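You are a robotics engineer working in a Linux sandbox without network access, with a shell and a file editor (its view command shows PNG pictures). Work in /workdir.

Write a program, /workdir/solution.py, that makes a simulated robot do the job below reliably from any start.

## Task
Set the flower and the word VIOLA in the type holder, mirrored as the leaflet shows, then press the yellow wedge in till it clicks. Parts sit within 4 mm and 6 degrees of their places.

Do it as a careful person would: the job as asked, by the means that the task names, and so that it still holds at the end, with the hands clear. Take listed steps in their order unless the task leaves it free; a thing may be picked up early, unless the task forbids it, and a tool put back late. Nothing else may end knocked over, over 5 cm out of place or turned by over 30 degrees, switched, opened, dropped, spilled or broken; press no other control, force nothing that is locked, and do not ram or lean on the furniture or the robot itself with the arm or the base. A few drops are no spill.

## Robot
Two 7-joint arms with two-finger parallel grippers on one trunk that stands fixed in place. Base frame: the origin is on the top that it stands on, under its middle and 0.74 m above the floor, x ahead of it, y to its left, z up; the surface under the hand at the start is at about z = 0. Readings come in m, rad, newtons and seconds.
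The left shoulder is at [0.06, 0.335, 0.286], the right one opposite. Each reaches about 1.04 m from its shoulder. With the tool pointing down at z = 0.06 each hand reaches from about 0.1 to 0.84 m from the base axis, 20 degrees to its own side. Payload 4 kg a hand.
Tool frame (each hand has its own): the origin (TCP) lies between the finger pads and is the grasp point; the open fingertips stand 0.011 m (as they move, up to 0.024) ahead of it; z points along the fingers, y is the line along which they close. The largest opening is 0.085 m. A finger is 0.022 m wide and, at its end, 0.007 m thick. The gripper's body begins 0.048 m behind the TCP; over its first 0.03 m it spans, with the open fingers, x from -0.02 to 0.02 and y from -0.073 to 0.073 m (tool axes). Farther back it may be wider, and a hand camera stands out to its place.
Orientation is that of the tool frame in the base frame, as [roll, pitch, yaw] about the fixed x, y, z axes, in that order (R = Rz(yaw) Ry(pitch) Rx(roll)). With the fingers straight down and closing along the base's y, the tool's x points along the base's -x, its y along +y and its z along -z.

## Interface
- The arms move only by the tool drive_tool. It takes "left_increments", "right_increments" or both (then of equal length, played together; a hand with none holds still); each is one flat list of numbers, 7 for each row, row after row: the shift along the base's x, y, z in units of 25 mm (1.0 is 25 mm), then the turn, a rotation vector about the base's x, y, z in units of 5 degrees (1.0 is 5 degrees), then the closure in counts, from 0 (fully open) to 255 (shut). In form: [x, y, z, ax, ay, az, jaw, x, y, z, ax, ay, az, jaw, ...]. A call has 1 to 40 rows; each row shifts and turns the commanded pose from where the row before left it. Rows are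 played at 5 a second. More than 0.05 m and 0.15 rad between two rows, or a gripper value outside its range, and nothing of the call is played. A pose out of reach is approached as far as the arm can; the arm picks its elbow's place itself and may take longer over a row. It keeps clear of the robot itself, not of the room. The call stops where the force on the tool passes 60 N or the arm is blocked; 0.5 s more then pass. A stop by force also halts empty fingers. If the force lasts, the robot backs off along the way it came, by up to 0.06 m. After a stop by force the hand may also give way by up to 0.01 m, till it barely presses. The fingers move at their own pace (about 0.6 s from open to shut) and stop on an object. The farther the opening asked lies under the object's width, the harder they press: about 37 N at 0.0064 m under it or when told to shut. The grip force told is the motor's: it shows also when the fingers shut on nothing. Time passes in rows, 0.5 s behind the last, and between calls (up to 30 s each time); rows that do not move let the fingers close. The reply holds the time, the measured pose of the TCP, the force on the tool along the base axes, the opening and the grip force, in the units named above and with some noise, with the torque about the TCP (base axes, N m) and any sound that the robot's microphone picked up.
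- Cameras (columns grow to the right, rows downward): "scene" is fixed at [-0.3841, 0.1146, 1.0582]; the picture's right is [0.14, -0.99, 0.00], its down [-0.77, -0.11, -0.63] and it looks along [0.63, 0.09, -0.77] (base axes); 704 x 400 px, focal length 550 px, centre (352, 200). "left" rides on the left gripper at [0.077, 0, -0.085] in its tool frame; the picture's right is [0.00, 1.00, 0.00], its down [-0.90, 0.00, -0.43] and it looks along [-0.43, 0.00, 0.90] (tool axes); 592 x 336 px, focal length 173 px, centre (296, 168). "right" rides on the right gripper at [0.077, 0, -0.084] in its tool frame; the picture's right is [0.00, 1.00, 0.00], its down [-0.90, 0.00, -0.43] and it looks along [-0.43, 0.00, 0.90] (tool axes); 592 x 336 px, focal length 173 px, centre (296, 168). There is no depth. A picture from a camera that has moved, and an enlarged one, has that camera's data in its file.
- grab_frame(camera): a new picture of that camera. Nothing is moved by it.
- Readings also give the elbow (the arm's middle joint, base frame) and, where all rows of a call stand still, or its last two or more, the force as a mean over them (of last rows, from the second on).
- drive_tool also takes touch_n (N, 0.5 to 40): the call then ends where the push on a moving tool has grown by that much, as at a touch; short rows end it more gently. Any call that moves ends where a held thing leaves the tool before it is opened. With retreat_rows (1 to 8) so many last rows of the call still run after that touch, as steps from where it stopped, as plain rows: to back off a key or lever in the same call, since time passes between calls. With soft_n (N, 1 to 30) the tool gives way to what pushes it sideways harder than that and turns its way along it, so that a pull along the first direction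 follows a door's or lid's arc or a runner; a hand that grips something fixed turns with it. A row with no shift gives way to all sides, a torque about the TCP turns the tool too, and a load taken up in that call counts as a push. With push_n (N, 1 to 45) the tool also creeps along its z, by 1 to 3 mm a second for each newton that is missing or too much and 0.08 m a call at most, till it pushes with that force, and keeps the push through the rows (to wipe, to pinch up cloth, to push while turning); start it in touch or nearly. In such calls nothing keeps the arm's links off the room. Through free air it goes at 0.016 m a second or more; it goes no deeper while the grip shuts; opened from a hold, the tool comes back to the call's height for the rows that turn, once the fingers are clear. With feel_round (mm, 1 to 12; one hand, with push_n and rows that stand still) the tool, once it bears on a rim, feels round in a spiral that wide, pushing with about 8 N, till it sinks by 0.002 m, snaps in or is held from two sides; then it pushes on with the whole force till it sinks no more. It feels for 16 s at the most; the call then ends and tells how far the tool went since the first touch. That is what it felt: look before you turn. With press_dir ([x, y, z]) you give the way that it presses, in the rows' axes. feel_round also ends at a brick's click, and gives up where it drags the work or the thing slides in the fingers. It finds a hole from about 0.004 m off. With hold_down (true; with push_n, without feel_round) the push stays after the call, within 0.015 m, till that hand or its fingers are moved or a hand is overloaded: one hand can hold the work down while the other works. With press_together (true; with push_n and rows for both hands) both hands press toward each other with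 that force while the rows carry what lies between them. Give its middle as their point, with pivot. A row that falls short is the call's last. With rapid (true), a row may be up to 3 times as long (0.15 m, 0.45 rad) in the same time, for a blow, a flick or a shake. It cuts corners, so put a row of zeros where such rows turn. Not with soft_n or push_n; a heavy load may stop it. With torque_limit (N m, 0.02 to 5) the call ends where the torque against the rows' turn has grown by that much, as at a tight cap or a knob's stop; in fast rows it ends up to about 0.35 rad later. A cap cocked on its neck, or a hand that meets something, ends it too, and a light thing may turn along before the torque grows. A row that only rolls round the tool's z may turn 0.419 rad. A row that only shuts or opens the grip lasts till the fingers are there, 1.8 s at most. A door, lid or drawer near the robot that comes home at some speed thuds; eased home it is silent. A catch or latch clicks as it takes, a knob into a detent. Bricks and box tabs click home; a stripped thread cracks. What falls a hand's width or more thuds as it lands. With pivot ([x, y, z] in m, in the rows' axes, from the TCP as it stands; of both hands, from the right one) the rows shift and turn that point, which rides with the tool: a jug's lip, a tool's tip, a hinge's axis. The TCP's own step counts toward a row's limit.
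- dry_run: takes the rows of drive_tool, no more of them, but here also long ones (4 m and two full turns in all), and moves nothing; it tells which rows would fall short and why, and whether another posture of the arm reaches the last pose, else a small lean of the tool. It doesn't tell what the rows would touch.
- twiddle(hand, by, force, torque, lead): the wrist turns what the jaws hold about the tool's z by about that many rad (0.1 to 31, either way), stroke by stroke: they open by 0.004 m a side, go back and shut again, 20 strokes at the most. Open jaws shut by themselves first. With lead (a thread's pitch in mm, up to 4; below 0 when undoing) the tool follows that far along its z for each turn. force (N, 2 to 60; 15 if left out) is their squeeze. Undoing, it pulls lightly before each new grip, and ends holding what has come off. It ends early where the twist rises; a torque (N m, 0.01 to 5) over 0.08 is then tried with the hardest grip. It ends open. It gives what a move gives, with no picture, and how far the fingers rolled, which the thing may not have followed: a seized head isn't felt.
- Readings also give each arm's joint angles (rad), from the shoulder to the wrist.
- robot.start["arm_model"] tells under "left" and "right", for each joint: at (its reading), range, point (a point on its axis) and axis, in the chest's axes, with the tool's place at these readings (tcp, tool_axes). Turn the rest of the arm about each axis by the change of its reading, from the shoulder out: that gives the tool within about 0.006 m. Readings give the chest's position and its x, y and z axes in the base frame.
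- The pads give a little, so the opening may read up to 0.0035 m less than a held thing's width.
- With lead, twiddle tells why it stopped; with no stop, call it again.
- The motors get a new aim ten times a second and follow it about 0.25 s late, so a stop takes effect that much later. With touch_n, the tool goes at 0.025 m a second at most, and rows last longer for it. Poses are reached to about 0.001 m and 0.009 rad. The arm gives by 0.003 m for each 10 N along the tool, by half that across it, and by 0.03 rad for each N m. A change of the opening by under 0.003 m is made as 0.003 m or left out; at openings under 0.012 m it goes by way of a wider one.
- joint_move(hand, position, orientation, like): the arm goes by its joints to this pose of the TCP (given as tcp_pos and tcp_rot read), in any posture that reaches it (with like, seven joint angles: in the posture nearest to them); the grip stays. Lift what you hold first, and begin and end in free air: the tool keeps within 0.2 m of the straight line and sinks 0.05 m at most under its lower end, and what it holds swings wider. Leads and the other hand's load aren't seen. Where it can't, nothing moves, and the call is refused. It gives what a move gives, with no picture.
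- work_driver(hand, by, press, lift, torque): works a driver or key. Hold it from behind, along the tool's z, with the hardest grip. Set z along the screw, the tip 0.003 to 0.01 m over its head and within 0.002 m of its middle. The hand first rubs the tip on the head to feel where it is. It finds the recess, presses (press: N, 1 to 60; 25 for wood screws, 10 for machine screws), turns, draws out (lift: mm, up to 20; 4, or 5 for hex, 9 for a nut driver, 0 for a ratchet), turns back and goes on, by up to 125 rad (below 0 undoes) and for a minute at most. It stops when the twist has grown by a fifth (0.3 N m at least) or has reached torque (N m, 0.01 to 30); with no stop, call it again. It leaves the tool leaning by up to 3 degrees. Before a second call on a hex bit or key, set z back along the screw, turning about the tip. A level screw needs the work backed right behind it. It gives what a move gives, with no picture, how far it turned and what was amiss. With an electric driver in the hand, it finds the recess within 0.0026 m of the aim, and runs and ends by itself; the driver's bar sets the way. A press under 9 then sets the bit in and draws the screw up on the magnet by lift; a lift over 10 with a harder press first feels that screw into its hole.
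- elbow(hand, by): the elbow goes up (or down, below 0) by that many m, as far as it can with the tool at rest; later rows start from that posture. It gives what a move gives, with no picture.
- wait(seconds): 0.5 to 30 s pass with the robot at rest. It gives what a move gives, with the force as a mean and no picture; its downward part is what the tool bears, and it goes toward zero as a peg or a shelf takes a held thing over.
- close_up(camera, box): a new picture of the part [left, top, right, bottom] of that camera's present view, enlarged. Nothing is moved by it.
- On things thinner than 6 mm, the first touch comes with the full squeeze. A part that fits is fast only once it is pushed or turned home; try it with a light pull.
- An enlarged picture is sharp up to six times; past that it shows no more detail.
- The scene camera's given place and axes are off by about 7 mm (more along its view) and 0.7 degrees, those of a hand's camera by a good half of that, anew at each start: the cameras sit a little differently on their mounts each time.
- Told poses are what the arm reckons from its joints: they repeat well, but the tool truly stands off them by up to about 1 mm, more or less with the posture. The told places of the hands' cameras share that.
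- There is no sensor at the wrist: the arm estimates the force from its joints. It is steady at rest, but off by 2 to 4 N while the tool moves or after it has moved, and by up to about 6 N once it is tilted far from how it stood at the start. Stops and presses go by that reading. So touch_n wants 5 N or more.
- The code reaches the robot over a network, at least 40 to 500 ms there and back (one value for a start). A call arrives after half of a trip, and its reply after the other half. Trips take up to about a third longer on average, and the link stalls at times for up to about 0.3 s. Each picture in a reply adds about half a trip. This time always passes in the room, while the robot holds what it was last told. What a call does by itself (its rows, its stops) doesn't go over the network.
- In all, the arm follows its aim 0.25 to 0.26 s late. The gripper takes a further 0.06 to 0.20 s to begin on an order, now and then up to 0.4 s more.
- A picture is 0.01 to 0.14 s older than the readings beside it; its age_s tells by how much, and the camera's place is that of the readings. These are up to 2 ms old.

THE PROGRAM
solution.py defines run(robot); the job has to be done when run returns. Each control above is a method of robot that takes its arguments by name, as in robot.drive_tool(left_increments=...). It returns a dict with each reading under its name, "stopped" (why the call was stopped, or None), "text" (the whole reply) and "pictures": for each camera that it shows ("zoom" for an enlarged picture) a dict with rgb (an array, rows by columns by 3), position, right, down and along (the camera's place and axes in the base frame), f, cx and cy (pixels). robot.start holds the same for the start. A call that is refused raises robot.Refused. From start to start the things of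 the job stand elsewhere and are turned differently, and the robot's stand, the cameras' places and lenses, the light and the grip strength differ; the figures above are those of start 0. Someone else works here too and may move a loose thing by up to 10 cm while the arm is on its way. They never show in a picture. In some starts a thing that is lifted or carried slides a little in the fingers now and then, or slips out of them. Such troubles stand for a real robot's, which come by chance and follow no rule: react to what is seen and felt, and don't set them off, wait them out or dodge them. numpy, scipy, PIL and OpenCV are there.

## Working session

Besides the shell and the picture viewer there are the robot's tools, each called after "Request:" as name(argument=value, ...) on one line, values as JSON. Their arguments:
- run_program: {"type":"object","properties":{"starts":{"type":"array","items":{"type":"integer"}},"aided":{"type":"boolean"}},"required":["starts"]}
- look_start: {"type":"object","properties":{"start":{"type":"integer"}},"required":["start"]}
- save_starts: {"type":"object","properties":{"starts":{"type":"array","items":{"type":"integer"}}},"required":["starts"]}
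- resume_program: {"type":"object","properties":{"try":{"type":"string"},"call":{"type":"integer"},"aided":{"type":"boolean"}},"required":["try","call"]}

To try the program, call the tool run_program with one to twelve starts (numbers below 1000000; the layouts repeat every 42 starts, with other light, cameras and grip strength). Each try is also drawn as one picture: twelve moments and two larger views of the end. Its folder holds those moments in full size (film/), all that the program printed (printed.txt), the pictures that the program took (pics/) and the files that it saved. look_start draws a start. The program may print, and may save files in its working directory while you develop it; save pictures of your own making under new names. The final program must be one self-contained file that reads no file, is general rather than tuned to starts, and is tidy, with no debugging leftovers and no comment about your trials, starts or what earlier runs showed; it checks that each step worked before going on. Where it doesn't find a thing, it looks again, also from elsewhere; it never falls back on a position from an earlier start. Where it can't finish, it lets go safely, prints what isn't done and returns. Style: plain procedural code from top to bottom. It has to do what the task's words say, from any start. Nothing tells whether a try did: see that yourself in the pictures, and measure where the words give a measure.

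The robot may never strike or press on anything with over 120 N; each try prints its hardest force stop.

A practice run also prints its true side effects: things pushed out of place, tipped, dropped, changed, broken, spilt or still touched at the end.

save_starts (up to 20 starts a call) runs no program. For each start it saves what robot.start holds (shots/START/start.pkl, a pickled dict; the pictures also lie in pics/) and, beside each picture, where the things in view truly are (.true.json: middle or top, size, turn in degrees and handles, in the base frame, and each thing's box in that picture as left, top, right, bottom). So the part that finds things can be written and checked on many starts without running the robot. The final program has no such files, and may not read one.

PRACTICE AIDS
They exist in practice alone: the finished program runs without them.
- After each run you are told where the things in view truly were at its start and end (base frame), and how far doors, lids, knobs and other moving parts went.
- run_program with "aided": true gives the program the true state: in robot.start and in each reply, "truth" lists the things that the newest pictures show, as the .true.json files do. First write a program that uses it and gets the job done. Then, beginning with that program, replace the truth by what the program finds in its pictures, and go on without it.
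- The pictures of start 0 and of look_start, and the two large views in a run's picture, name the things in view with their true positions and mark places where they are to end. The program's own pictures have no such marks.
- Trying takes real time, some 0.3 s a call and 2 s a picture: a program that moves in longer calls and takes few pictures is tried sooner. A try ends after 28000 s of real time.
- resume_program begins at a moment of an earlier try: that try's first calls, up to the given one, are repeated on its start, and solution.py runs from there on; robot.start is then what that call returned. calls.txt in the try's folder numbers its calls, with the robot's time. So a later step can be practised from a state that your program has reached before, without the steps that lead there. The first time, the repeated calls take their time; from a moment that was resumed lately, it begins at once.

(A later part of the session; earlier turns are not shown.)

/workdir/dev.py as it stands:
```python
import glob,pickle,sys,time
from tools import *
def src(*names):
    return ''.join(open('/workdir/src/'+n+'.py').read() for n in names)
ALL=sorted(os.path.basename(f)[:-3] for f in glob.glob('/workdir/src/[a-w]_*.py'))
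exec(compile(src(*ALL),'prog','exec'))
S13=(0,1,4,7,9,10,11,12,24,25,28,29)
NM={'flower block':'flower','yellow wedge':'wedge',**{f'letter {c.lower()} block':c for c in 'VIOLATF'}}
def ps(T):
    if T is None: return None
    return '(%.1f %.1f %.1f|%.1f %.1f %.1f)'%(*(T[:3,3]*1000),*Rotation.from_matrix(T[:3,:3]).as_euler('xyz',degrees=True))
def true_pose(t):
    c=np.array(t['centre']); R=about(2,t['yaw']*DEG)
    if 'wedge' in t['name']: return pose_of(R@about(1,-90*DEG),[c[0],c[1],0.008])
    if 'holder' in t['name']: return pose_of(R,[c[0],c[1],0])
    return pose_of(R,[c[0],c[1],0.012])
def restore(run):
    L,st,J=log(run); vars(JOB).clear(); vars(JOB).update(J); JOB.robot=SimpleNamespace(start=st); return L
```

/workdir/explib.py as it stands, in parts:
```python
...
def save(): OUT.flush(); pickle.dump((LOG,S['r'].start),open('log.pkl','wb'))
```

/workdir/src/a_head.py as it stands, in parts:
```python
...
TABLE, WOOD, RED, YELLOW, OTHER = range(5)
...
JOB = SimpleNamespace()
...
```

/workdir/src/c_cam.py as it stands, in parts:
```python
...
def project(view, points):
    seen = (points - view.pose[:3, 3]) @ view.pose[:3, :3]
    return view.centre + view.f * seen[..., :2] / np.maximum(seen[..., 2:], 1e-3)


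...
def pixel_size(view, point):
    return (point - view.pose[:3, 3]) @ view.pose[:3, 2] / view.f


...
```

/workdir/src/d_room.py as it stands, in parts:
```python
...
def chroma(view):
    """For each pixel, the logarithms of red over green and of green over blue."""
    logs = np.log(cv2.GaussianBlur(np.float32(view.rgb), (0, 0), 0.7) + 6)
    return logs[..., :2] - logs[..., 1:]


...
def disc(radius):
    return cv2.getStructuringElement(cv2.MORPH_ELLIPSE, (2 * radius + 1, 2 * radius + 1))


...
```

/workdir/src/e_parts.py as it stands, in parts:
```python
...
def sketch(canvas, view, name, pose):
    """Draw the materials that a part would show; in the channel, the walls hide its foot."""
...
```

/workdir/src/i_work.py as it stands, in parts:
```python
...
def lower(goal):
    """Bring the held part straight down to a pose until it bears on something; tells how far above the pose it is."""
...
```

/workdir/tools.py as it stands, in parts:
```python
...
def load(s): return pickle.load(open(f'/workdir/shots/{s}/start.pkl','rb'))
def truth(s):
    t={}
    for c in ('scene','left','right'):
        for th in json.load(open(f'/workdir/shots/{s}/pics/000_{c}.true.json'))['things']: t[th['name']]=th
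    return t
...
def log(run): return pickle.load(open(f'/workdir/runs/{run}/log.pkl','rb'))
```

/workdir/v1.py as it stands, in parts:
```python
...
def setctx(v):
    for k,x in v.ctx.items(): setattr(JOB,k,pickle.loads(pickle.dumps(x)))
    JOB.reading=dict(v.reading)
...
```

Request:
run_program(starts=[32,33,34,35,36,37,38,39,40,41])

```text
start 32: the program ran to its end; ended at 383 s after 231 calls; force stops 0; side effects: none; picture: runs/027_start32/film.png
truly, at the start (base frame, m): type holder middle [0.284, 0.237, 0.014], turned -126.0 degrees; flower block middle [0.551, 0.39, 0.013], turned -110.0 degrees; letter v block middle [0.421, 0.185, 0.013], turned 144.0 degrees; letter i block middle [0.357, 0.106, 0.013], turned -165.0 degrees; letter o block middle [0.223, 0.099, 0.013], turned 127.0 degrees; letter l block middle [0.092, 0.162, 0.013], turned -130.0 degrees; letter a block middle [0.363, 0.169, 0.013], turned 135.0 degrees; yellow wedge middle [0.502, 0.333, 0.008], turned 91.0 degrees; leaflet middle [0.57, 0.03, 0.133], turned -122.0 degrees; letter f block middle [0.14, 0.1, 0.013], turned -141.0 degrees; letter t block middle [0.437, 0.398, 0.013], turned -131.0 degrees
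truly, at the end (base frame, m): type holder middle [0.284, 0.237, 0.014], turned -126.0 degrees; flower block middle [0.251, 0.192, 0.029], turned -126.0 degrees; letter v block middle [0.263, 0.209, 0.029], turned -126.0 degrees; letter i block middle [0.273, 0.222, 0.029], turned -126.0 degrees; letter o block middle [0.284, 0.236, 0.029], turned 54.0 degrees; letter l block middle [0.295, 0.253, 0.029], turned -126.0 degrees; letter a block middle [0.307, 0.268, 0.029], turned -126.0 degrees; yellow wedge middle [0.319, 0.285, 0.031], turned -125.0 degrees
The line is set and the wedge has clicked.

start 33: the program ran to its end; ended at 304 s after 215 calls; force stops 0; side effects: none; picture: runs/027_start33/film.png
truly, at the start (base frame, m): type holder middle [0.306, 0.363, 0.014], turned -37.0 degrees; flower block middle [0.256, 0.133, 0.013], turned -81.0 degrees; letter v block middle [0.423, 0.268, 0.013], turned -126.0 degrees; letter i block middle [0.255, 0.291, 0.013], turned 2.0 degrees; letter o block middle [0.412, 0.191, 0.013], turned -126.0 degrees; letter l block middle [0.134, 0.229, 0.013], turned 19.0 degrees; letter a block middle [0.345, 0.17, 0.013], turned -40.0 degrees; yellow wedge middle [0.494, 0.331, 0.008], turned -142.0 degrees; letter t block middle [0.437, 0.397, 0.013], turned -131.0 degrees; leaflet middle [0.638, 0.054, 0.133], turned -137.0 degrees; letter f block middle [0.14, 0.1, 0.013], turned -141.0 degrees
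truly, at the end (base frame, m): type holder middle [0.306, 0.363, 0.014], turned -37.0 degrees; flower block middle [0.351, 0.328, 0.029], turned -37.0 degrees; letter v block middle [0.334, 0.342, 0.029], turned -37.0 degrees; letter i block middle [0.32, 0.352, 0.029], turned -37.0 degrees; letter o block middle [0.306, 0.362, 0.029], turned -37.0 degrees; letter l block middle [0.29, 0.375, 0.029], turned -37.0 degrees; letter a block middle [0.275, 0.386, 0.029], turned -38.0 degrees; yellow wedge middle [0.258, 0.398, 0.031], turned -37.0 degrees
The line is set and the wedge has clicked.

start 34: the program ran to its end; ended at 599 s after 390 calls; force stops 0; side effects: none; picture: runs/027_start34/film.png
truly, at the start (base frame, m): type holder middle [0.295, 0.242, 0.014], turned -135.0 degrees; flower block middle [0.272, 0.435, 0.013], turned -177.0 degrees; letter v block middle [0.221, 0.298, 0.013], turned -166.0 degrees; letter i block middle [0.398, 0.227, 0.013], turned 179.0 degrees; letter o block middle [0.508, 0.375, 0.013], turned -136.0 degrees; letter l block middle [0.394, 0.168, 0.013], turned -116.0 degrees; letter a block middle [0.246, 0.352, 0.013], turned 164.0 degrees; yellow wedge middle [0.483, 0.202, 0.008], turned -160.0 degrees; leaflet middle [0.594, 0.039, 0.133], turned -144.0 degrees; letter t block middle [0.437, 0.398, 0.013], turned -131.0 degrees; letter f block middle [0.14, 0.1, 0.013], turned -141.0 degrees
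truly, at the end (base frame, m): type holder middle [0.295, 0.242, 0.014], turned -135.0 degrees; flower block middle [0.256, 0.202, 0.029], turned -135.0 degrees; letter v block middle [0.271, 0.217, 0.029], turned -135.0 degrees; letter i block middle [0.282, 0.229, 0.029], turned -135.0 degrees; letter o block middle [0.295, 0.241, 0.029], turned -135.0 degrees; letter l block middle [0.309, 0.256, 0.029], turned -135.0 degrees; letter a block middle [0.323, 0.269, 0.029], turned -135.0 degrees; yellow wedge middle [0.337, 0.284, 0.031], turned -135.0 degrees
The line is set and the wedge has clicked.

start 35: the program ran to its end; ended at 449 s after 250 calls; force stops 0; side effects: none; picture: runs/027_start35/film.png
truly, at the start (base frame, m): type holder middle [0.238, -0.12, 0.014], turned -90.0 degrees; flower block middle [0.353, -0.03, 0.013], turned 60.0 degrees; letter v block middle [0.308, 0.182, 0.013], turned -69.0 degrees; letter i block middle [0.268, -0.269, 0.013], turned 115.0 degrees; letter o block middle [0.08, -0.105, 0.013], turned 13.0 degrees; letter l block middle [0.148, -0.158, 0.013], turned -12.0 degrees; letter a block middle [0.164, -0.248, 0.013], turned -108.0 degrees; yellow wedge middle [0.37, -0.19, 0.008], turned 83.0 degrees; leaflet middle [0.597, -0.049, 0.133], turned -88.0 degrees; letter t block middle [0.228, 0.09, 0.013], turned -86.0 degrees; letter f block middle [0.228, -0.33, 0.013], turned -96.0 degrees
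truly, at the end (base frame, m): type holder middle [0.238, -0.12, 0.014], turned -90.0 degrees; flower block middle [0.238, -0.176, 0.029], turned -90.0 degrees; letter v block middle [0.238, -0.155, 0.029], turned -90.0 degrees; letter i block middle [0.238, -0.138, 0.029], turned 90.0 degrees; letter o block middle [0.238, -0.121, 0.029], turned 90.0 degrees; letter l block middle [0.238, -0.101, 0.029], turned -90.0 degrees; letter a block middle [0.238, -0.081, 0.029], turned -90.0 degrees; yellow wedge middle [0.238, -0.061, 0.031], turned -90.0 degrees
The line is set and the wedge has clicked.

start 36: the program ran to its end; ended at 382 s after 225 calls; force stops 0; side effects: none; picture: runs/027_start36/film.png
truly, at the start (base frame, m): type holder middle [0.346, -0.053, 0.014], turned -165.0 degrees; flower block middle [0.207, 0.083, 0.013], turned 23.0 degrees; letter v block middle [0.097, 0.117, 0.013], turned 174.0 degrees; letter i block middle [0.251, 0.079, 0.013], turned -3.0 degrees; letter o block middle [0.181, -0.077, 0.013], turned 82.0 degrees; letter l block middle [0.357, -0.171, 0.013], turned -70.0 degrees; letter a block middle [0.163, -0.149, 0.013], turned -92.0 degrees; yellow wedge middle [0.398, 0.146, 0.008], turned -176.0 degrees; leaflet middle [0.629, -0.005, 0.133], turned -89.0 degrees; letter t block middle [0.228, 0.19, 0.013], turned -86.0 degrees; letter f block middle [0.228, -0.23, 0.013], turned -96.0 degrees
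truly, at the end (base frame, m): type holder middle [0.346, -0.053, 0.014], turned -165.0 degrees; flower block middle [0.291, -0.068, 0.029], turned -165.0 degrees; letter v block middle [0.312, -0.062, 0.029], turned -165.0 degrees; letter i block middle [0.328, -0.058, 0.029], turned 15.0 degrees; letter o block middle [0.345, -0.053, 0.029], turned 15.0 degrees; letter l block middle [0.364, -0.049, 0.029], turned -165.0 degrees; letter a block middle [0.383, -0.044, 0.029], turned -165.0 degrees; yellow wedge middle [0.403, -0.038, 0.031], turned 15.0 degrees
The line is set and the wedge has clicked.

start 37: the program ran to its end; ended at 335 s after 226 calls; force stops 0; side effects: none; picture: runs/027_start37/film.png
truly, at the start (base frame, m): type holder middle [0.183, -0.04, 0.014], turned -155.0 degrees; flower block middle [0.338, -0.074, 0.013], turned 120.0 degrees; letter v block middle [0.149, 0.1, 0.013], turned -83.0 degrees; letter i block middle [0.234, -0.139, 0.013], turned -95.0 degrees; letter o block middle [0.261, 0.145, 0.013], turned -41.0 degrees; letter l block middle [0.21, -0.268, 0.013], turned -86.0 degrees; letter a block middle [0.292, -0.227, 0.013], turned 62.0 degrees; yellow wedge middle [0.319, 0.11, 0.008], turned 165.0 degrees; leaflet middle [0.584, 0.016, 0.133], turned -96.0 degrees; letter t block middle [0.228, 0.19, 0.013], turned -86.0 degrees; letter f block middle [0.228, -0.23, 0.013], turned -96.0 degrees
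truly, at the end (base frame, m): type holder middle [0.183, -0.04, 0.014], turned -155.0 degrees; flower block middle [0.132, -0.063, 0.029], turned -155.0 degrees; letter v block middle [0.151, -0.054, 0.029], turned -155.0 degrees; letter i block middle [0.167, -0.047, 0.029], turned -155.0 degrees; letter o block middle [0.182, -0.04, 0.029], turned -155.0 degrees; letter l block middle [0.201, -0.032, 0.029], turned -154.0 degrees; letter a block middle [0.218, -0.023, 0.029], turned -155.0 degrees; yellow wedge middle [0.237, -0.015, 0.031], turned -154.0 degrees
The line is set and the wedge has clicked.

start 38: the program ran to its end; ended at 367 s after 238 calls; force stops 0; side effects: none; picture: runs/027_start38/film.png
truly, at the start (base frame, m): type holder middle [0.244, 0.022, 0.014], turned -88.0 degrees; flower block middle [0.28, 0.197, 0.013], turned -44.0 degrees; letter v block middle [0.068, 0.14, 0.013], turned 106.0 degrees; letter i block middle [0.4, 0.015, 0.013], turned 127.0 degrees; letter o block middle [0.378, 0.13, 0.013], turned 175.0 degrees; letter l block middle [0.182, -0.128, 0.013], turned -160.0 degrees; letter a block middle [0.286, -0.146, 0.013], turned 116.0 degrees; yellow wedge middle [0.124, 0.005, 0.008], turned 15.0 degrees; leaflet middle [0.561, -0.008, 0.133], turned -82.0 degrees; letter f block middle [0.228, -0.23, 0.013], turned -96.0 degrees
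truly, at the end (base frame, m): type holder middle [0.244, 0.022, 0.014], turned -88.0 degrees; flower block middle [0.247, -0.034, 0.029], turned -88.0 degrees; letter v block middle [0.246, -0.013, 0.029], turned -88.0 degrees; letter i block middle [0.245, 0.004, 0.029], turned 92.0 degrees; letter o block middle [0.244, 0.021, 0.029], turned -88.0 degrees; letter l block middle [0.243, 0.041, 0.029], turned -88.0 degrees; letter a block middle [0.242, 0.061, 0.029], turned -88.0 degrees; yellow wedge middle [0.242, 0.081, 0.031], turned -88.0 degrees
The line is set and the wedge has clicked.

start 39: the program ran to its end; ended at 397 s after 212 calls; force stops 0; side effects: none; picture: runs/027_start39/film.png
truly, at the start (base frame, m): type holder middle [0.209, 0.082, 0.014], turned -59.0 degrees; flower block middle [0.353, 0.145, 0.013], turned 153.0 degrees; letter v block middle [0.375, 0.207, 0.013], turned -45.0 degrees; letter i block middle [0.052, 0.211, 0.013], turned -112.0 degrees; letter o block middle [0.282, 0.234, 0.013], turned 176.0 degrees; letter l block middle [0.258, -0.215, 0.013], turned -174.0 degrees; letter a block middle [0.394, 0.007, 0.013], turned 127.0 degrees; yellow wedge middle [0.375, 0.082, 0.008], turned -40.0 degrees; letter f block middle [0.228, -0.13, 0.013], turned -96.0 degrees; leaflet middle [0.603, 0.205, 0.133], turned -84.0 degrees; letter t block middle [0.228, 0.29, 0.013], turned -86.0 degrees
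truly, at the end (base frame, m): type holder middle [0.209, 0.082, 0.014], turned -59.0 degrees; flower block middle [0.238, 0.033, 0.029], turned -59.0 degrees; letter v block middle [0.227, 0.052, 0.029], turned -59.0 degrees; letter i block middle [0.218, 0.066, 0.029], turned 121.0 degrees; letter o block middle [0.209, 0.081, 0.029], turned 121.0 degrees; letter l block middle [0.199, 0.098, 0.029], turned -59.0 degrees; letter a block middle [0.189, 0.115, 0.029], turned -59.0 degrees; yellow wedge middle [0.178, 0.133, 0.031], turned 120.0 degrees
The line is set and the wedge has clicked.

start 40: the program ran to its end; ended at 349 s after 227 calls; force stops 0; side effects: none; picture: runs/027_start40/film.png
truly, at the start (base frame, m): type holder middle [0.238, -0.12, 0.014], turned -90.0 degrees; flower block middle [0.368, -0.135, 0.013], turned 30.0 degrees; letter v block middle [0.334, -0.068, 0.013], turned -100.0 degrees; letter i block middle [0.407, -0.379, 0.013], turned 119.0 degrees; letter o block middle [0.299, 0.152, 0.013], turned -66.0 degrees; letter l block middle [0.408, 0.021, 0.013], turned -17.0 degrees; letter a block middle [0.167, -0.142, 0.013], turned -111.0 degrees; yellow wedge middle [0.333, -0.206, 0.008], turned -136.0 degrees; leaflet middle [0.56, -0.122, 0.133], turned -86.0 degrees; letter f block middle [0.228, -0.33, 0.013], turned -96.0 degrees
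truly, at the end (base frame, m): type holder middle [0.238, -0.12, 0.014], turned -90.0 degrees; flower block middle [0.238, -0.176, 0.029], turned -90.0 degrees; letter v block middle [0.238, -0.155, 0.029], turned -90.0 degrees; letter i block middle [0.238, -0.138, 0.029], turned 90.0 degrees; letter o block middle [0.238, -0.121, 0.029], turned -90.0 degrees; letter l block middle [0.238, -0.101, 0.029], turned -90.0 degrees; letter a block middle [0.238, -0.082, 0.029], turned -90.0 degrees; yellow wedge middle [0.238, -0.061, 0.031], turned -89.0 degrees
The line is set and the wedge has clicked.

start 41: the program ran to its end; ended at 346 s after 209 calls; force stops 0; side effects: none; picture: runs/027_start41/film.png
truly, at the start (base frame, m): type holder middle [0.419, -0.028, 0.014], turned 177.0 degrees; flower block middle [0.183, -0.105, 0.013], turned -76.0 degrees; letter v block middle [0.311, 0.217, 0.013], turned 141.0 degrees; letter i block middle [0.263, -0.125, 0.013], turned -56.0 degrees; letter o block middle [0.189, -0.164, 0.013], turned 97.0 degrees; letter l block middle [0.19, 0.005, 0.013], turned 54.0 degrees; letter a block middle [0.269, -0.025, 0.013], turned 118.0 degrees; yellow wedge middle [0.297, 0.086, 0.008], turned -158.0 degrees; leaflet middle [0.651, -0.02, 0.133], turned -91.0 degrees; letter f block middle [0.228, -0.23, 0.013], turned -96.0 degrees; letter t block middle [0.228, 0.19, 0.013], turned -86.0 degrees
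truly, at the end (base frame, m): type holder middle [0.418, -0.028, 0.014], turned 177.0 degrees; flower block middle [0.362, -0.026, 0.029], turned 177.0 degrees; letter v block middle [0.384, -0.027, 0.029], turned 177.0 degrees; letter i block middle [0.4, -0.027, 0.029], turned -3.0 degrees; letter o block middle [0.418, -0.028, 0.029], turned 177.0 degrees; letter l block middle [0.438, -0.029, 0.029], turned 177.0 degrees; letter a block middle [0.457, -0.03, 0.029], turned 177.0 degrees; yellow wedge middle [0.478, -0.032, 0.031], turned -3.0 degrees
The line is set and the wedge has clicked.
```

```bash
cd /workdir && ls runs/027_start34 runs/027_start34/film | head -40; head -c 1500 runs/027_start34/calls.txt; echo; for s in 32 33 34 35 36 37 38 39 40 41; do echo "== $s: $(grep -c -i 'left the tool' runs/027_start$s/calls.txt) left, $(grep -c -i 'thud' runs/027_start$s/calls.txt) thud, $(grep -c -i 'snap' runs/027_start$s/calls.txt) snap, $(grep -c -i 'refus' runs/027_start$s/calls.txt) refused"; done
```

```text
runs/027_start34:
calls.txt
film
film.png
pics
printed.txt
solution.py

runs/027_start34/film:
00_0s.png
01_27s.png
02_50s.png
03_83s.png
04_108s.png
05_137s.png
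06_171s.png
07_216s.png
08_277s.png
09_392s.png
10_491s.png
11_599s.png
1 1.0 s drive_tool
2 2.2 s drive_tool
3 6.6 s joint_move
4 11.0 s joint_move
5 15.1 s joint_move
6 19.2 s joint_move
7 19.3 s close_up
8 20.0 s grab_frame
9 21.4 s joint_move
10 21.5 s grab_frame
11 21.7 s close_up
12 22.4 s grab_frame
13 23.8 s joint_move
14 23.9 s grab_frame
15 24.2 s close_up
16 24.7 s close_up
17 25.2 s close_up
18 26.1 s close_up
19 26.9 s close_up
20 27.8 s close_up
21 28.7 s close_up
22 29.6 s close_up
23 30.4 s close_up
24 31.3 s close_up
25 32.2 s close_up
26 32.3 s close_up
27 34.8 s drive_tool
28 36.2 s joint_move
29 39.8 s joint_move
30 39.9 s dry_run
31 40.0 s close_up
32 42.0 s drive_tool
33 44.0 s drive_tool
34 45.0 s drive_tool
35 46.0 s drive_tool
36 47.2 s drive_tool
37 50.4 s joint_move
38 50.5 s dry_run
39 50.6 s close_up
40 50.9 s close_up
41 52.2 s drive_tool
42 55.7 s drive_tool
43 56.5 s drive_tool
44 59.6 s drive_tool
45 60.6 s drive_tool
46 61.6 s drive_tool
47 62.8 s drive_tool
48 62.9 s close_up
49 64.5 s drive_tool
50 66.7 s joint_move
51 68.9 s joint_move
52 72.0 s joint_move
53 75.2 s joint_move
54 75.4 s dry_run
55 75.5 s close_up
56 77.9 s drive_tool
57 79.9 s drive_tool
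58 80.9 s drive_tool
59 82.0 s drive_tool
60 83.2 s drive_tool
61 85.9 s joint_move
62 86.0 s dry_run
63 86.1 s close_up
64 86.5 s close_up
65 87.8 s drive_tool
66 91.4 s drive_tool
67 92.2 s drive_tool
68 95.5 s drive_tool
69 96.5 s drive_tool
70 97.5 s drive_tool
71 98.7 s drive_tool
72 98.8 s close_up
73 101.7 s joint_move
74 101.8 s dry_run
75 101.9 s clos
== 32: 0 left, 0 thud, 0 snap, 0 refused
== 33: 0 left, 0 thud, 0 snap, 0 refused
== 34: 0 left, 0 thud, 0 snap, 0 refused
== 35: 0 left, 0 thud, 0 snap, 0 refused
== 36: 0 left, 0 thud, 0 snap, 0 refused
== 37: 0 left, 0 thud, 0 snap, 0 refused
== 38: 0 left, 0 thud, 0 snap, 0 refused
== 39: 0 left, 0 thud, 0 snap, 0 refused
== 40: 0 left, 0 thud, 0 snap, 0 refused
== 41: 0 left, 0 thud, 0 snap, 0 refused
```

View /workdir/runs/027_start34/film.png

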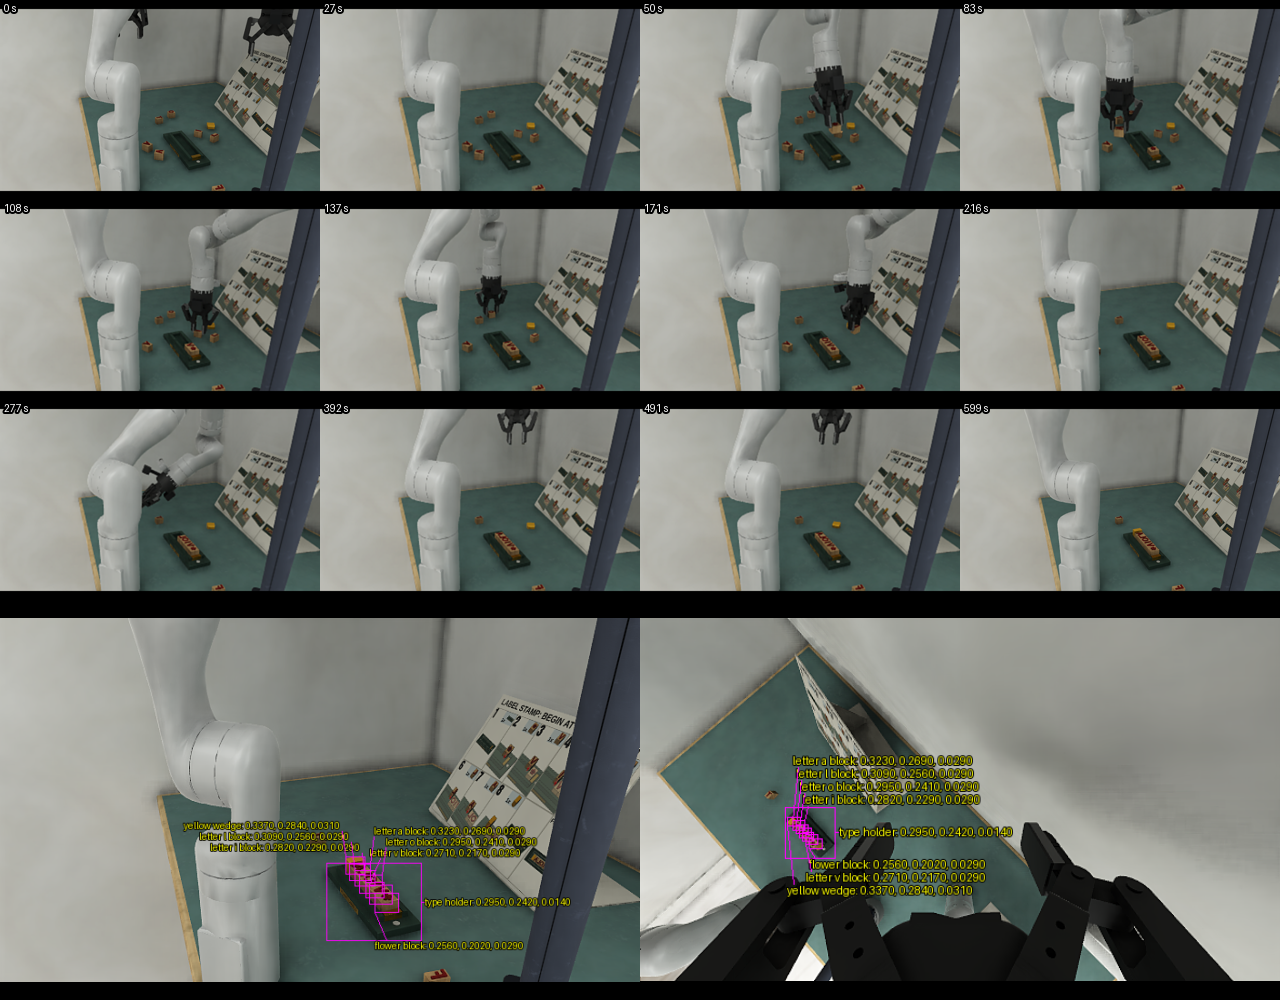

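```bash
cd /workdir && awk '$2>190 {printf "%s:%s:%s ", $1,int($2),substr($4,1,2)}' runs/027_start34/calls.txt; echo; ls runs/027_start34/pics | grep png | tr '\n' ' '
```

```text
138:192:jo 139:192:dr 140:192:cl 141:194:dr 142:196:dr 143:197:dr 144:198:dr 145:199:dr 146:200:gr 147:200:cl 148:201:cl 149:204:jo 150:207:jo 151:210:jo 152:211:jo 153:211:gr 154:212:cl 155:212:cl 156:215:dr 157:219:jo 158:219:dr 159:219:cl 160:222:dr 161:226:jo 162:230:jo 163:230:dr 164:231:cl 165:233:dr 166:234:dr 167:236:dr 168:237:dr 169:238:dr 170:241:jo 171:241:dr 172:241:cl 173:242:dr 174:246:dr 175:247:dr 176:248:dr 177:249:dr 178:253:jo 179:255:jo 180:259:jo 181:259:dr 182:259:cl 183:261:dr 184:263:dr 185:264:dr 186:265:dr 187:266:dr 188:271:jo 189:277:jo 190:277:dr 191:277:cl 192:278:dr 193:282:dr 194:283:dr 195:284:dr 196:285:dr 197:287:jo 198:290:jo 199:290:dr 200:290:cl 201:291:dr 202:293:dr 203:295:dr 204:296:dr 205:297:dr 206:302:jo 207:307:jo 208:311:jo 209:312:dr 210:312:cl 211:312:cl 212:313:dr 213:317:dr 214:318:dr 215:320:dr 216:321:dr 217:322:dr 218:324:dr 219:324:cl 220:333:jo 221:338:jo 222:338:dr 223:338:cl 224:338:gr 225:339:cl 226:341:jo 227:344:jo 228:344:gr 229:344:cl 230:345:cl 231:352:jo 232:354:jo 233:354:dr 234:354:cl 235:355:gr 236:355:cl 237:356:cl 238:358:jo 239:360:jo 240:361:gr 241:361:cl 242:361:cl 243:369:jo 244:371:jo 245:371:dr 246:371:cl 247:372:gr 248:372:cl 249:375:jo 250:377:jo 251:377:gr 252:377:cl 253:378:cl 254:386:jo 255:388:jo 256:388:dr 257:388:cl 258:389:gr 259:389:cl 260:391:jo 261:394:jo 262:394:gr 263:394:cl 264:395:cl 265:403:jo 266:408:jo 267:408:dr 268:408:cl 269:410:dr 270:412:dr 271:413:dr 272:414:dr 273:415:dr 274:420:jo 275:425:jo 276:425:dr 277:425:cl 278:427:dr 279:430:dr 280:431:dr 281:432:dr 282:433:dr 283:436:jo 284:438:jo 285:438:dr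 286:438:cl 287:440:dr 288:442:dr 289:443:dr 290:444:dr 291:446:dr 292:447:jo 293:447:gr 294:447:cl 295:455:dr 296:458:jo 297:458:dr 298:458:cl 299:459:gr 300:459:cl 301:460:cl 302:462:jo 303:465:jo 304:465:gr 305:465:cl 306:466:cl 307:473:jo 308:476:jo 309:476:dr 310:476:cl 311:476:gr 312:477:cl 313:477:cl 314:480:jo 315:482:jo 316:482:gr 317:482:cl 318:483:cl 319:491:jo 320:493:jo 321:493:dr 322:493:cl 323:494:gr 324:494:cl 325:495:cl 326:497:jo 327:499:jo 328:499:gr 329:500:cl 330:500:cl 331:508:jo 332:510:jo 333:510:dr 334:510:cl 335:511:gr 336:511:cl 337:512:cl 338:514:jo 339:516:jo 340:517:gr 341:517:cl 342:518:cl 343:527:jo 344:532:jo 345:532:dr 346:532:cl 347:534:dr 348:536:dr 349:537:dr 350:538:dr 351:539:dr 352:545:jo 353:550:jo 354:550:dr 355:550:cl 356:552:dr 357:555:dr 358:556:dr 359:557:dr 360:558:dr 361:562:jo 362:562:dr 363:562:cl 364:564:dr 365:566:dr 366:567:dr 367:568:dr 368:570:dr 369:573:jo 370:573:dr 371:573:cl 372:573:cl 373:574:dr 374:578:dr 375:579:dr 376:580:dr 377:581:dr 378:581:cl 379:582:dr 380:583:dr 381:586:dr 382:587:dr 383:590:jo 384:593:jo 385:593:gr 386:593:cl 387:595:jo 388:595:jo 389:597:dr 390:598:dr 
000_left.png 000_right.png 000_scene.png 009_zoom.png 010_left.png 013_left.png 014_zoom.png 015_right.png 017_right.png 018_zoom.png 019_zoom.png 020_zoom.png 021_zoom.png 022_zoom.png 024_zoom.png 025_zoom.png 026_zoom.png 027_zoom.png 028_zoom.png 029_zoom.png 031_zoom.png 037_zoom.png 047_zoom.png 048_zoom.png 058_zoom.png 067_zoom.png 077_zoom.png 078_zoom.png 088_zoom.png 092_zoom.png 101_zoom.png 102_zoom.png 112_zoom.png 118_zoom.png 127_zoom.png 128_zoom.png 138_zoom.png 145_zoom.png 154_zoom.png 155_zoom.png 164_zoom.png 168_zoom.png 174_right.png 175_zoom.png 176_zoom.png 182_left.png 183_zoom.png 184_zoom.png 189_zoom.png 195_zoom.png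 203_zoom.png 215_zoom.png 225_zoom.png 234_zoom.png 246_zoom.png 247_zoom.png 255_zoom.png 260_zoom.png 261_left.png 262_zoom.png 265_left.png 266_zoom.png 267_zoom.png 272_zoom.png 273_left.png 274_zoom.png 275_zoom.png 278_left.png 279_zoom.png 280_zoom.png 285_zoom.png 286_left.png 287_zoom.png 290_left.png 291_zoom.png 292_zoom.png 296_zoom.png 297_left.png 298_zoom.png 302_left.png 303_zoom.png 304_zoom.png 308_zoom.png 318_zoom.png 328_zoom.png 335_left.png 336_zoom.png 340_zoom.png 341_left.png 343_zoom.png 344_zoom.png 347_left.png 348_zoom.png 349_zoom.png 353_zoom.png 354_left.png 355_zoom.png 356_zoom.png 359_left.png 360_zoom.png 361_zoom.png 366_zoom.png 367_left.png 368_zoom.png 369_zoom.png 372_left.png 373_zoom.png 374_zoom.png 378_zoom.png 379_left.png 380_zoom.png 381_zoom.png 384_left.png 385_zoom.png 387_zoom.png 391_zoom.png 401_zoom.png 409_zoom.png 417_zoom.png 418_zoom.png 425_zoom.png 432_left.png 433_zoom.png 
```

```bash
cd /workdir && python - <<'P'
from PIL import Image, ImageDraw
n=['255_zoom','260_zoom','261_left','262_zoom','267_zoom','272_zoom','308_zoom','328_zoom','335_left','336_zoom','340_zoom','344_zoom']
W,H=440,250
im=Image.new('RGB',(W*3,H*4))
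for i,k in enumerate(n):
    a=Image.open(f'runs/027_start34/pics/{k}.png').convert('RGB').resize((W,H)); ImageDraw.Draw(a).text((3,3),k,fill=(255,0,255)); im.paste(a,(i%3*W,i//3*H))
im.save('m.png')
P
```

```text
(no output)
```

View /workdir/m.png

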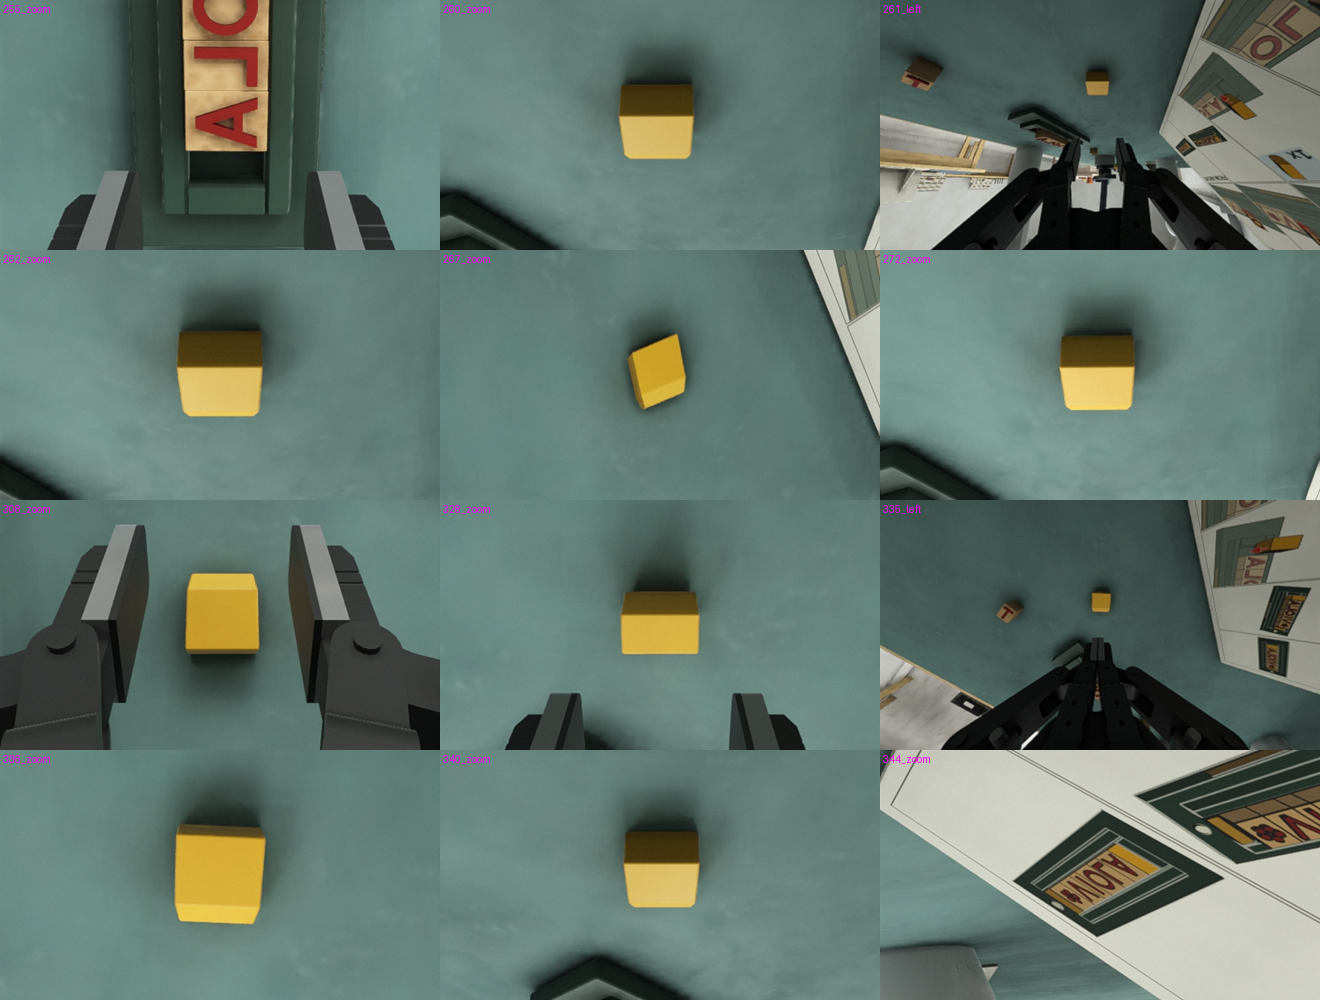

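```bash
cd /workdir && cat v1.py; cat > /tmp/c1.py <<'P'
import sys; sys.path.insert(0,'/workdir')
import numpy as np, cv2
from PIL import Image
def ch(a):
    l=np.log(cv2.GaussianBlur(np.float32(a),(0,0),0.7)+6); return l[...,:2]-l[...,1:]
for k,pts in [('260_zoom',[(217,135),(217,100)]),('340_zoom',[(220,135),(220,95)]),('336_zoom',[(220,110)]),('255_zoom',[(200,60),(195,100),(260,145)])]:
    a=np.array(Image.open(f'runs/027_start34/pics/{k}.png').convert('RGB')); c=ch(a); s=a.shape[1]/440
    t=np.median(c.reshape(-1,2),0)
    print(k,'table',t.round(2),[ (a[int(y*s),int(x*s)].tolist(),(c[int(y*s)-2:int(y*s)+3,int(x*s)-2:int(x*s)+3].mean((0,1))-t).round(2).tolist()) for x,y in pts])
P
python /tmp/c1.py
```

```text
from t3 import *
def setctx(v):
    for k,x in v.ctx.items(): setattr(JOB,k,pickle.loads(pickle.dumps(x)))
    JOB.reading=dict(v.reading)
def draw(v,name,pose,im=None,z=2,col=(0,0,255),gain=1.3):
    if im is None: im=cv2.resize(np.clip(v.rgb*gain,0,255).astype(np.uint8),None,fx=z,fy=z,interpolation=cv2.INTER_CUBIC)
    m=model_of(name)
    for e in project(v,apply(pose,m.edges.reshape(-1,3))).reshape(-1,2,2): cv2.line(im,*[tuple(np.int32((p*z-0.5)*16)) for p in e],col,1,shift=4)
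    for o in m.relief[1]: cv2.polylines(im,[np.int32((project(v,apply(pose,o))*z-0.5)*16)],True,col,1,shift=4)
    return im
if __name__=='__main__':
    L=restore(sys.argv[1]); ims=[]
    for i,v in enumerate(L):
        if v.who=='measure_held' and len(ims)<4:
            h=v.ctx['held']; h2=L[i+1].ctx['held']; print(v.rgb.shape,v.f)
            im=draw(v,h.name,v.tool@h.pose,z=1,col=(0,255,0)); ims.append(draw(v,h.name,v.tool@h2.pose,im,z=1))
    montage(ims,2,'m.png')
    ims=[]
    for i,v in enumerate(L):
        if v.who=='check_holder' and len(ims)<6: ims.append(hov(v,L[i+1].ctx['holder'],z=1))
    montage(ims,2,'m2.png')
260_zoom table [-0.24  0.06] [([215, 185, 104], [0.3799999952316284, 0.5099999904632568]), ([72, 55, 14], [0.49000000953674316, 1.059999942779541])]
340_zoom table [-0.24  0.05] [([223, 195, 108], [0.3700000047683716, 0.5099999904632568]), ([63, 50, 13], [0.4699999988079071, 1.0199999809265137])]
336_zoom table [-0.25  0.05] [([217, 175, 54], [0.46000000834465027, 1.059999942779541])]
255_zoom table [-0.26  0.06] [([137, 103, 70], [0.6499999761581421, 0.2800000011920929]), ([202, 169, 113], [0.4300000071525574, 0.30000001192092896]), ([186, 148, 98], [0.47999998927116394, 0.3199999928474426])]
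```

```bash
cd /workdir && cat t3.py | head -30; ls runs | grep -E "^02[1-6]" | wc -l; ls runs/026_start66
```

```text
from dev import *
PAL=np.array([[0,90,90],[220,170,110],[255,0,0],[255,255,0],[60,60,60]],np.uint8)
def overlay(v,name,pose,half=50,z=3):
    c=project(v,pose[:3,3]).astype(int); im=cv2.resize(np.clip(v.rgb*1.3,0,255).astype(np.uint8),None,fx=z,fy=z,interpolation=cv2.INTER_CUBIC)
    m=model_of(name)
    for e in project(v,apply(pose,m.edges.reshape(-1,3))).reshape(-1,2,2): cv2.line(im,*[tuple(np.int32((p*z-0.5)*16)) for p in e],(0,0,255),1,shift=4)
    for o in m.relief[1]: cv2.polylines(im,[np.int32((project(v,apply(pose,o))*z-0.5)*16)],True,(0,255,255),1,shift=4)
    im=cv2.copyMakeBorder(im,*[half*z]*4,0); return im[c[1]*z:(c[1]+2*half)*z,c[0]*z:(c[0]+2*half)*z]
if __name__=='__main__':
  ims=[]; rng=np.random.default_rng(0); E=[]
  kinds=[(n,np.eye(3)) for n in WIDTHS]+[('wedge',about(1,-90*DEG))]
  for s in S13:
    L=restore(f'013_start{s}'); JOB.tints={}
    V=[v for v in L if v.f<200]; learn_tint(V[1]); learn_tint(V[3]); T=truth(s); out=[]
    for v in L:
        if getattr(v,'what','') in NM:
            tp=true_pose(T[v.what]); t=time.time()
            name,pose,q=recognise(v,tp[:3,3]+np.r_[rng.normal(0,.003,2),0],kinds); t=time.time()-t
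            d=(pose-tp)[:3,3]*1000; a=apart(pose,tp)[1]/DEG
            if name in 'IO': a=min(a,180-a)
            F=JOB.fitted; nxt=[f for f in F[1:] if not(f[1]==name and (name in 'IO' or apart(f[2],pose)[1]<0.3))]
            mg=1-nxt[0][0]/F[0][0] if nxt else 1
            E.append((name,*d[:2],a,q,F[0][3],mg,t))
            if name!=NM[v.what] or a>3 or np.hypot(*d[:2])>6: print(s,v.what,name,d.round(1),round(a,1),round(q,2),[(f[1],round(f[4]*1e6),round(f[3],2)) for f in F])
            if s in (0,4,9,11): ims.append(overlay(v,name,pose,42,2))
  for n in HALF:
    A=np.array([e[1:] for e in E if e[0]==n]); print(n,'dxy rms',np.sqrt((A[:,:2]**2).mean(0)).round(1),'ang max',A[:,2].max().round(1),'q',A[:,3].min().round(2),A[:,3].mean().round(2),'share',A[:,4].min().round(2),'margin',A[:,5].min().round(3),A[:,5].mean().round(3),'t',A[:,6].mean().round(2))
  montage(ims,9,'m.png')
def hov(v,pose,z=2,gain=1.6,E=None):
    im=cv2.resize(np.clip(v.rgb*gain,0,255).astype(np.uint8),None,fx=z,fy=z,interpolation=cv2.INTER_CUBIC)
56
calls.txt
film
film.png
log.pkl
out.txt
pics
printed.txt
solution.py
```

```bash
cd /workdir && cat dev.py | head -40; cat > t40.py <<'P'
from v1 import *
import glob,os
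out=[]
for d in sorted(glob.glob('runs/02[1-6]_start*'))+sorted(glob.glob('runs/01[7-9]_start*'))+sorted(glob.glob('runs/020_start*')):
    if not os.path.exists(d+'/log.pkl'): continue
    try: L=restore(d[5:])
    except Exception as e: print(d,e); continue
    for i,v in enumerate(L[:-1]):
        if v.who in('look_again','scan'):
            old=v.ctx['places']; new=L[i+1].ctx['places']
            parts=[(n,p) for n,p in new.items() if n not in old and p[2,3]<0.02]
            if v.who=='look_again' and L[i+1].ctx['held'] is not None:
                h=L[i+1].ctx['held']
                t=v.truth.get({'flower':'flower block','wedge':'yellow wedge'}.get(h.name,f'letter {h.name.lower()} block'))
                parts.append((h.name,None))
            if v.hand not in JOB.tints: continue
            c=chroma(v)-JOB.tints[v.hand]; setctx(v)
            warm=(c.sum(2)>0.5)&(v.rgb.max(2)>20)&(c[...,0]-c[...,1]<=0.7)
            for nm,t in v.truth.items():
                if not('block' in nm or 'wedge' in nm): continue
                if v.who!='look_again': continue
            for n,p in parts:
                if p is None: continue
                dr=sketch(np.zeros(v.rgb.shape[:2],np.uint8),v,n,p)
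                m=cv2.erode(np.uint8(dr==(YELLOW if n=='wedge' else WOOD)),disc(3))>0
                m&=warm
                if m.sum()>100: out.append((d,i,v.who,n,c[m][::max(1,m.sum()//400)],v.rgb[m][::max(1,m.sum()//400)]))
pickle.dump(out,open('/tmp/cols.pkl','wb')); print(len(out))
P
sed -n 1,5p runs/026_start66/out.txt
```

```text
import glob,pickle,sys,time
from tools import *
def src(*names):
    return ''.join(open('/workdir/src/'+n+'.py').read() for n in names)
ALL=sorted(os.path.basename(f)[:-3] for f in glob.glob('/workdir/src/[a-w]_*.py'))
exec(compile(src(*ALL),'prog','exec'))
S13=(0,1,4,7,9,10,11,12,24,25,28,29)
NM={'flower block':'flower','yellow wedge':'wedge',**{f'letter {c.lower()} block':c for c in 'VIOLATF'}}
def ps(T):
    if T is None: return None
    return '(%.1f %.1f %.1f|%.1f %.1f %.1f)'%(*(T[:3,3]*1000),*Rotation.from_matrix(T[:3,:3]).as_euler('xyz',degrees=True))
def true_pose(t):
    c=np.array(t['centre']); R=about(2,t['yaw']*DEG)
    if 'wedge' in t['name']: return pose_of(R@about(1,-90*DEG),[c[0],c[1],0.008])
    if 'holder' in t['name']: return pose_of(R,[c[0],c[1],0])
    return pose_of(R,[c[0],c[1],0.012])
def restore(run):
    L,st,J=log(run); vars(JOB).clear(); vars(JOB).update(J); JOB.robot=SimpleNamespace(start=st); return L
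   1.1 drive ('l', 'z360.0', 'err', [0.0, -0.4, 0.6], 'F', [1.3, 0.6, 0.6], 'gap', 0.0852, '', {}) 
   2.5 drive ('r', 'z360.0', 'err', [-0.2, -0.2, -0.1], 'F', [-0.7, -0.9, 0.6], 'gap', 0.0852, '', {}) 
   2.5 route 1 
  11.4 travel ('l', True, [0.0, -0.3, 0.0, 1.2, 0.0, 1.7, 0.0], '(341.7 328.5 618.0|-179.8 -30.9 -0.3)') 
  11.4 route 1 
```

```bash
cd /workdir && cat > t40.py <<'P'
from v1 import *
import glob,os
out=[]
for d in sorted(glob.glob('runs/02[0-6]_start*'))+sorted(glob.glob('runs/01[7-9]_start*')):
    if not os.path.exists(d+'/log.pkl'): continue
    try: L=restore(d[5:])
    except Exception as e: print(d,e); continue
    for i,v in enumerate(L):
        if v.who not in('look_again','scan','set_line','inspect') or v.hand not in JOB.tints or not v.truth: continue
        c=chroma(v)-JOB.tints[v.hand]
        warm=(c.sum(2)>0.5)&(v.rgb.max(2)>20)
        _,lab=cv2.connectedComponents(np.uint8(cv2.morphologyEx(np.uint8(warm),cv2.MORPH_OPEN,disc(2))))
        px={}
        for nm,t in v.truth.items():
            if nm not in NM: continue
            p=np.array(t['centre']); x,y=project(v,p).astype(int)
            if pixel_size(v,p)>0 and 0<=x<lab.shape[1] and 0<=y<lab.shape[0] and lab[y,x]: px[nm]=(lab[y,x],p)
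        for nm,(l,p) in px.items():
            same=[o for o in px if px[o][0]==l]
            if p[2]>0.02 and nm=='yellow wedge':
                top=project(v,p+[0,0,0.015]); m=np.zeros(lab.shape,np.uint8); cv2.circle(m,tuple(np.int32(top)),int(0.004/pixel_size(v,p)),1,-1); m=m>0
            elif p[2]>0.02 or len(same)>1: continue
            else: m=cv2.erode(np.uint8(lab==l),disc(2))>0
            if m.sum()>30:
                k=max(1,m.sum()//300); out.append((d[5:],i,v.who,NM[nm],p[2]>0.02,c[m][::k],v.rgb[m][::k]))
pickle.dump(out,open('/tmp/cols.pkl','wb')); print(len(out))
P
OMP_NUM_THREADS=1 python t40.py && cat > t41.py <<'P'
import pickle,numpy as np,cv2
O=pickle.load(open('/tmp/cols.pkl','rb'))
W=np.vstack([o[5] for o in O if o[3]!='wedge']); Y=np.vstack([o[5] for o in O if o[3]=='wedge'])
def h(A):
    H=np.histogram2d(A[:,1],A[:,0],bins=(180,160),range=((-0.3,1.5),(-0.1,1.5)))[0]; return np.log1p(H)/np.log1p(H.max())
im=np.zeros((180,160,3)); im[...,2]=h(W); im[...,1]=h(Y)
im=cv2.resize(np.uint8(im[::-1]*255),None,fx=5,fy=5,interpolation=0)
for y in np.arange(0,1.5,0.2): r=int((1.5-y)*500); cv2.line(im,(0,r),(800,r),(90,60,60)); cv2.putText(im,'%.1f'%y,(0,r),0,0.5,(255,255,255))
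for x in np.arange(0,1.5,0.2): r=int((x+0.1)*500); cv2.line(im,(r,0),(r,900),(90,60,60)); cv2.putText(im,'%.1f'%x,(r,890),0,0.5,(255,255,255))
cv2.imwrite('m.png',im)
rules={'old':lambda c:c[:,1]>0.56,'a':lambda c:c[:,1]>np.minimum(0.56,c[:,0]+0.04),'b':lambda c:c[:,1]>np.minimum(0.56,c[:,0]*0.5+0.26),'c':lambda c:c[:,1]>np.minimum(0.56,c[:,0]),'d':lambda c:c[:,1]>np.minimum(0.56,c[:,0]+0.08)}
for k,f in rules.items():
    y=np.array([f(o[5]).mean() for o in O if o[3]=='wedge']); w=np.array([(f(o[5])&(o[5][:,0]-o[5][:,1]<0.7)).mean() for o in O if o[3]!='wedge'])
    print(k,len(y),'wedge low',np.sort(y)[:14].round(2),len(w),'wood high',np.sort(w)[::-1][[0,1,2,3,5,10,20,50,100]].round(2))
P
python t41.py
```

```text
3661
old 749 wedge low [0.54 0.67 0.73 0.74 0.77 0.78 0.81 0.84 0.9  0.93 0.93 0.95 0.95 0.95] 2912 wood high [0.11 0.1  0.01 0.   0.   0.   0.   0.   0.  ]
a 749 wedge low [0.81 0.88 0.94 0.97 0.98 0.98 0.98 0.98 0.99 0.99 0.99 0.99 0.99 0.99] 2912 wood high [0.14 0.11 0.01 0.   0.   0.   0.   0.   0.  ]
b 749 wedge low [0.73 0.81 0.87 0.92 0.97 0.97 0.97 0.97 0.98 0.98 0.98 0.98 0.98 0.98] 2912 wood high [0.15 0.13 0.01 0.01 0.   0.   0.   0.   0.  ]
c 749 wedge low [0.99 0.99 0.99 0.99 0.99 0.99 0.99 0.99 0.99 0.99 0.99 0.99 0.99 1.  ] 2912 wood high [0.15 0.13 0.02 0.02 0.02 0.01 0.01 0.   0.  ]
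d 749 wedge low [0.75 0.8  0.85 0.88 0.93 0.94 0.96 0.97 0.97 0.97 0.97 0.97 0.97 0.97] 2912 wood high [0.11 0.11 0.01 0.   0.   0.   0.   0.   0.  ]
```

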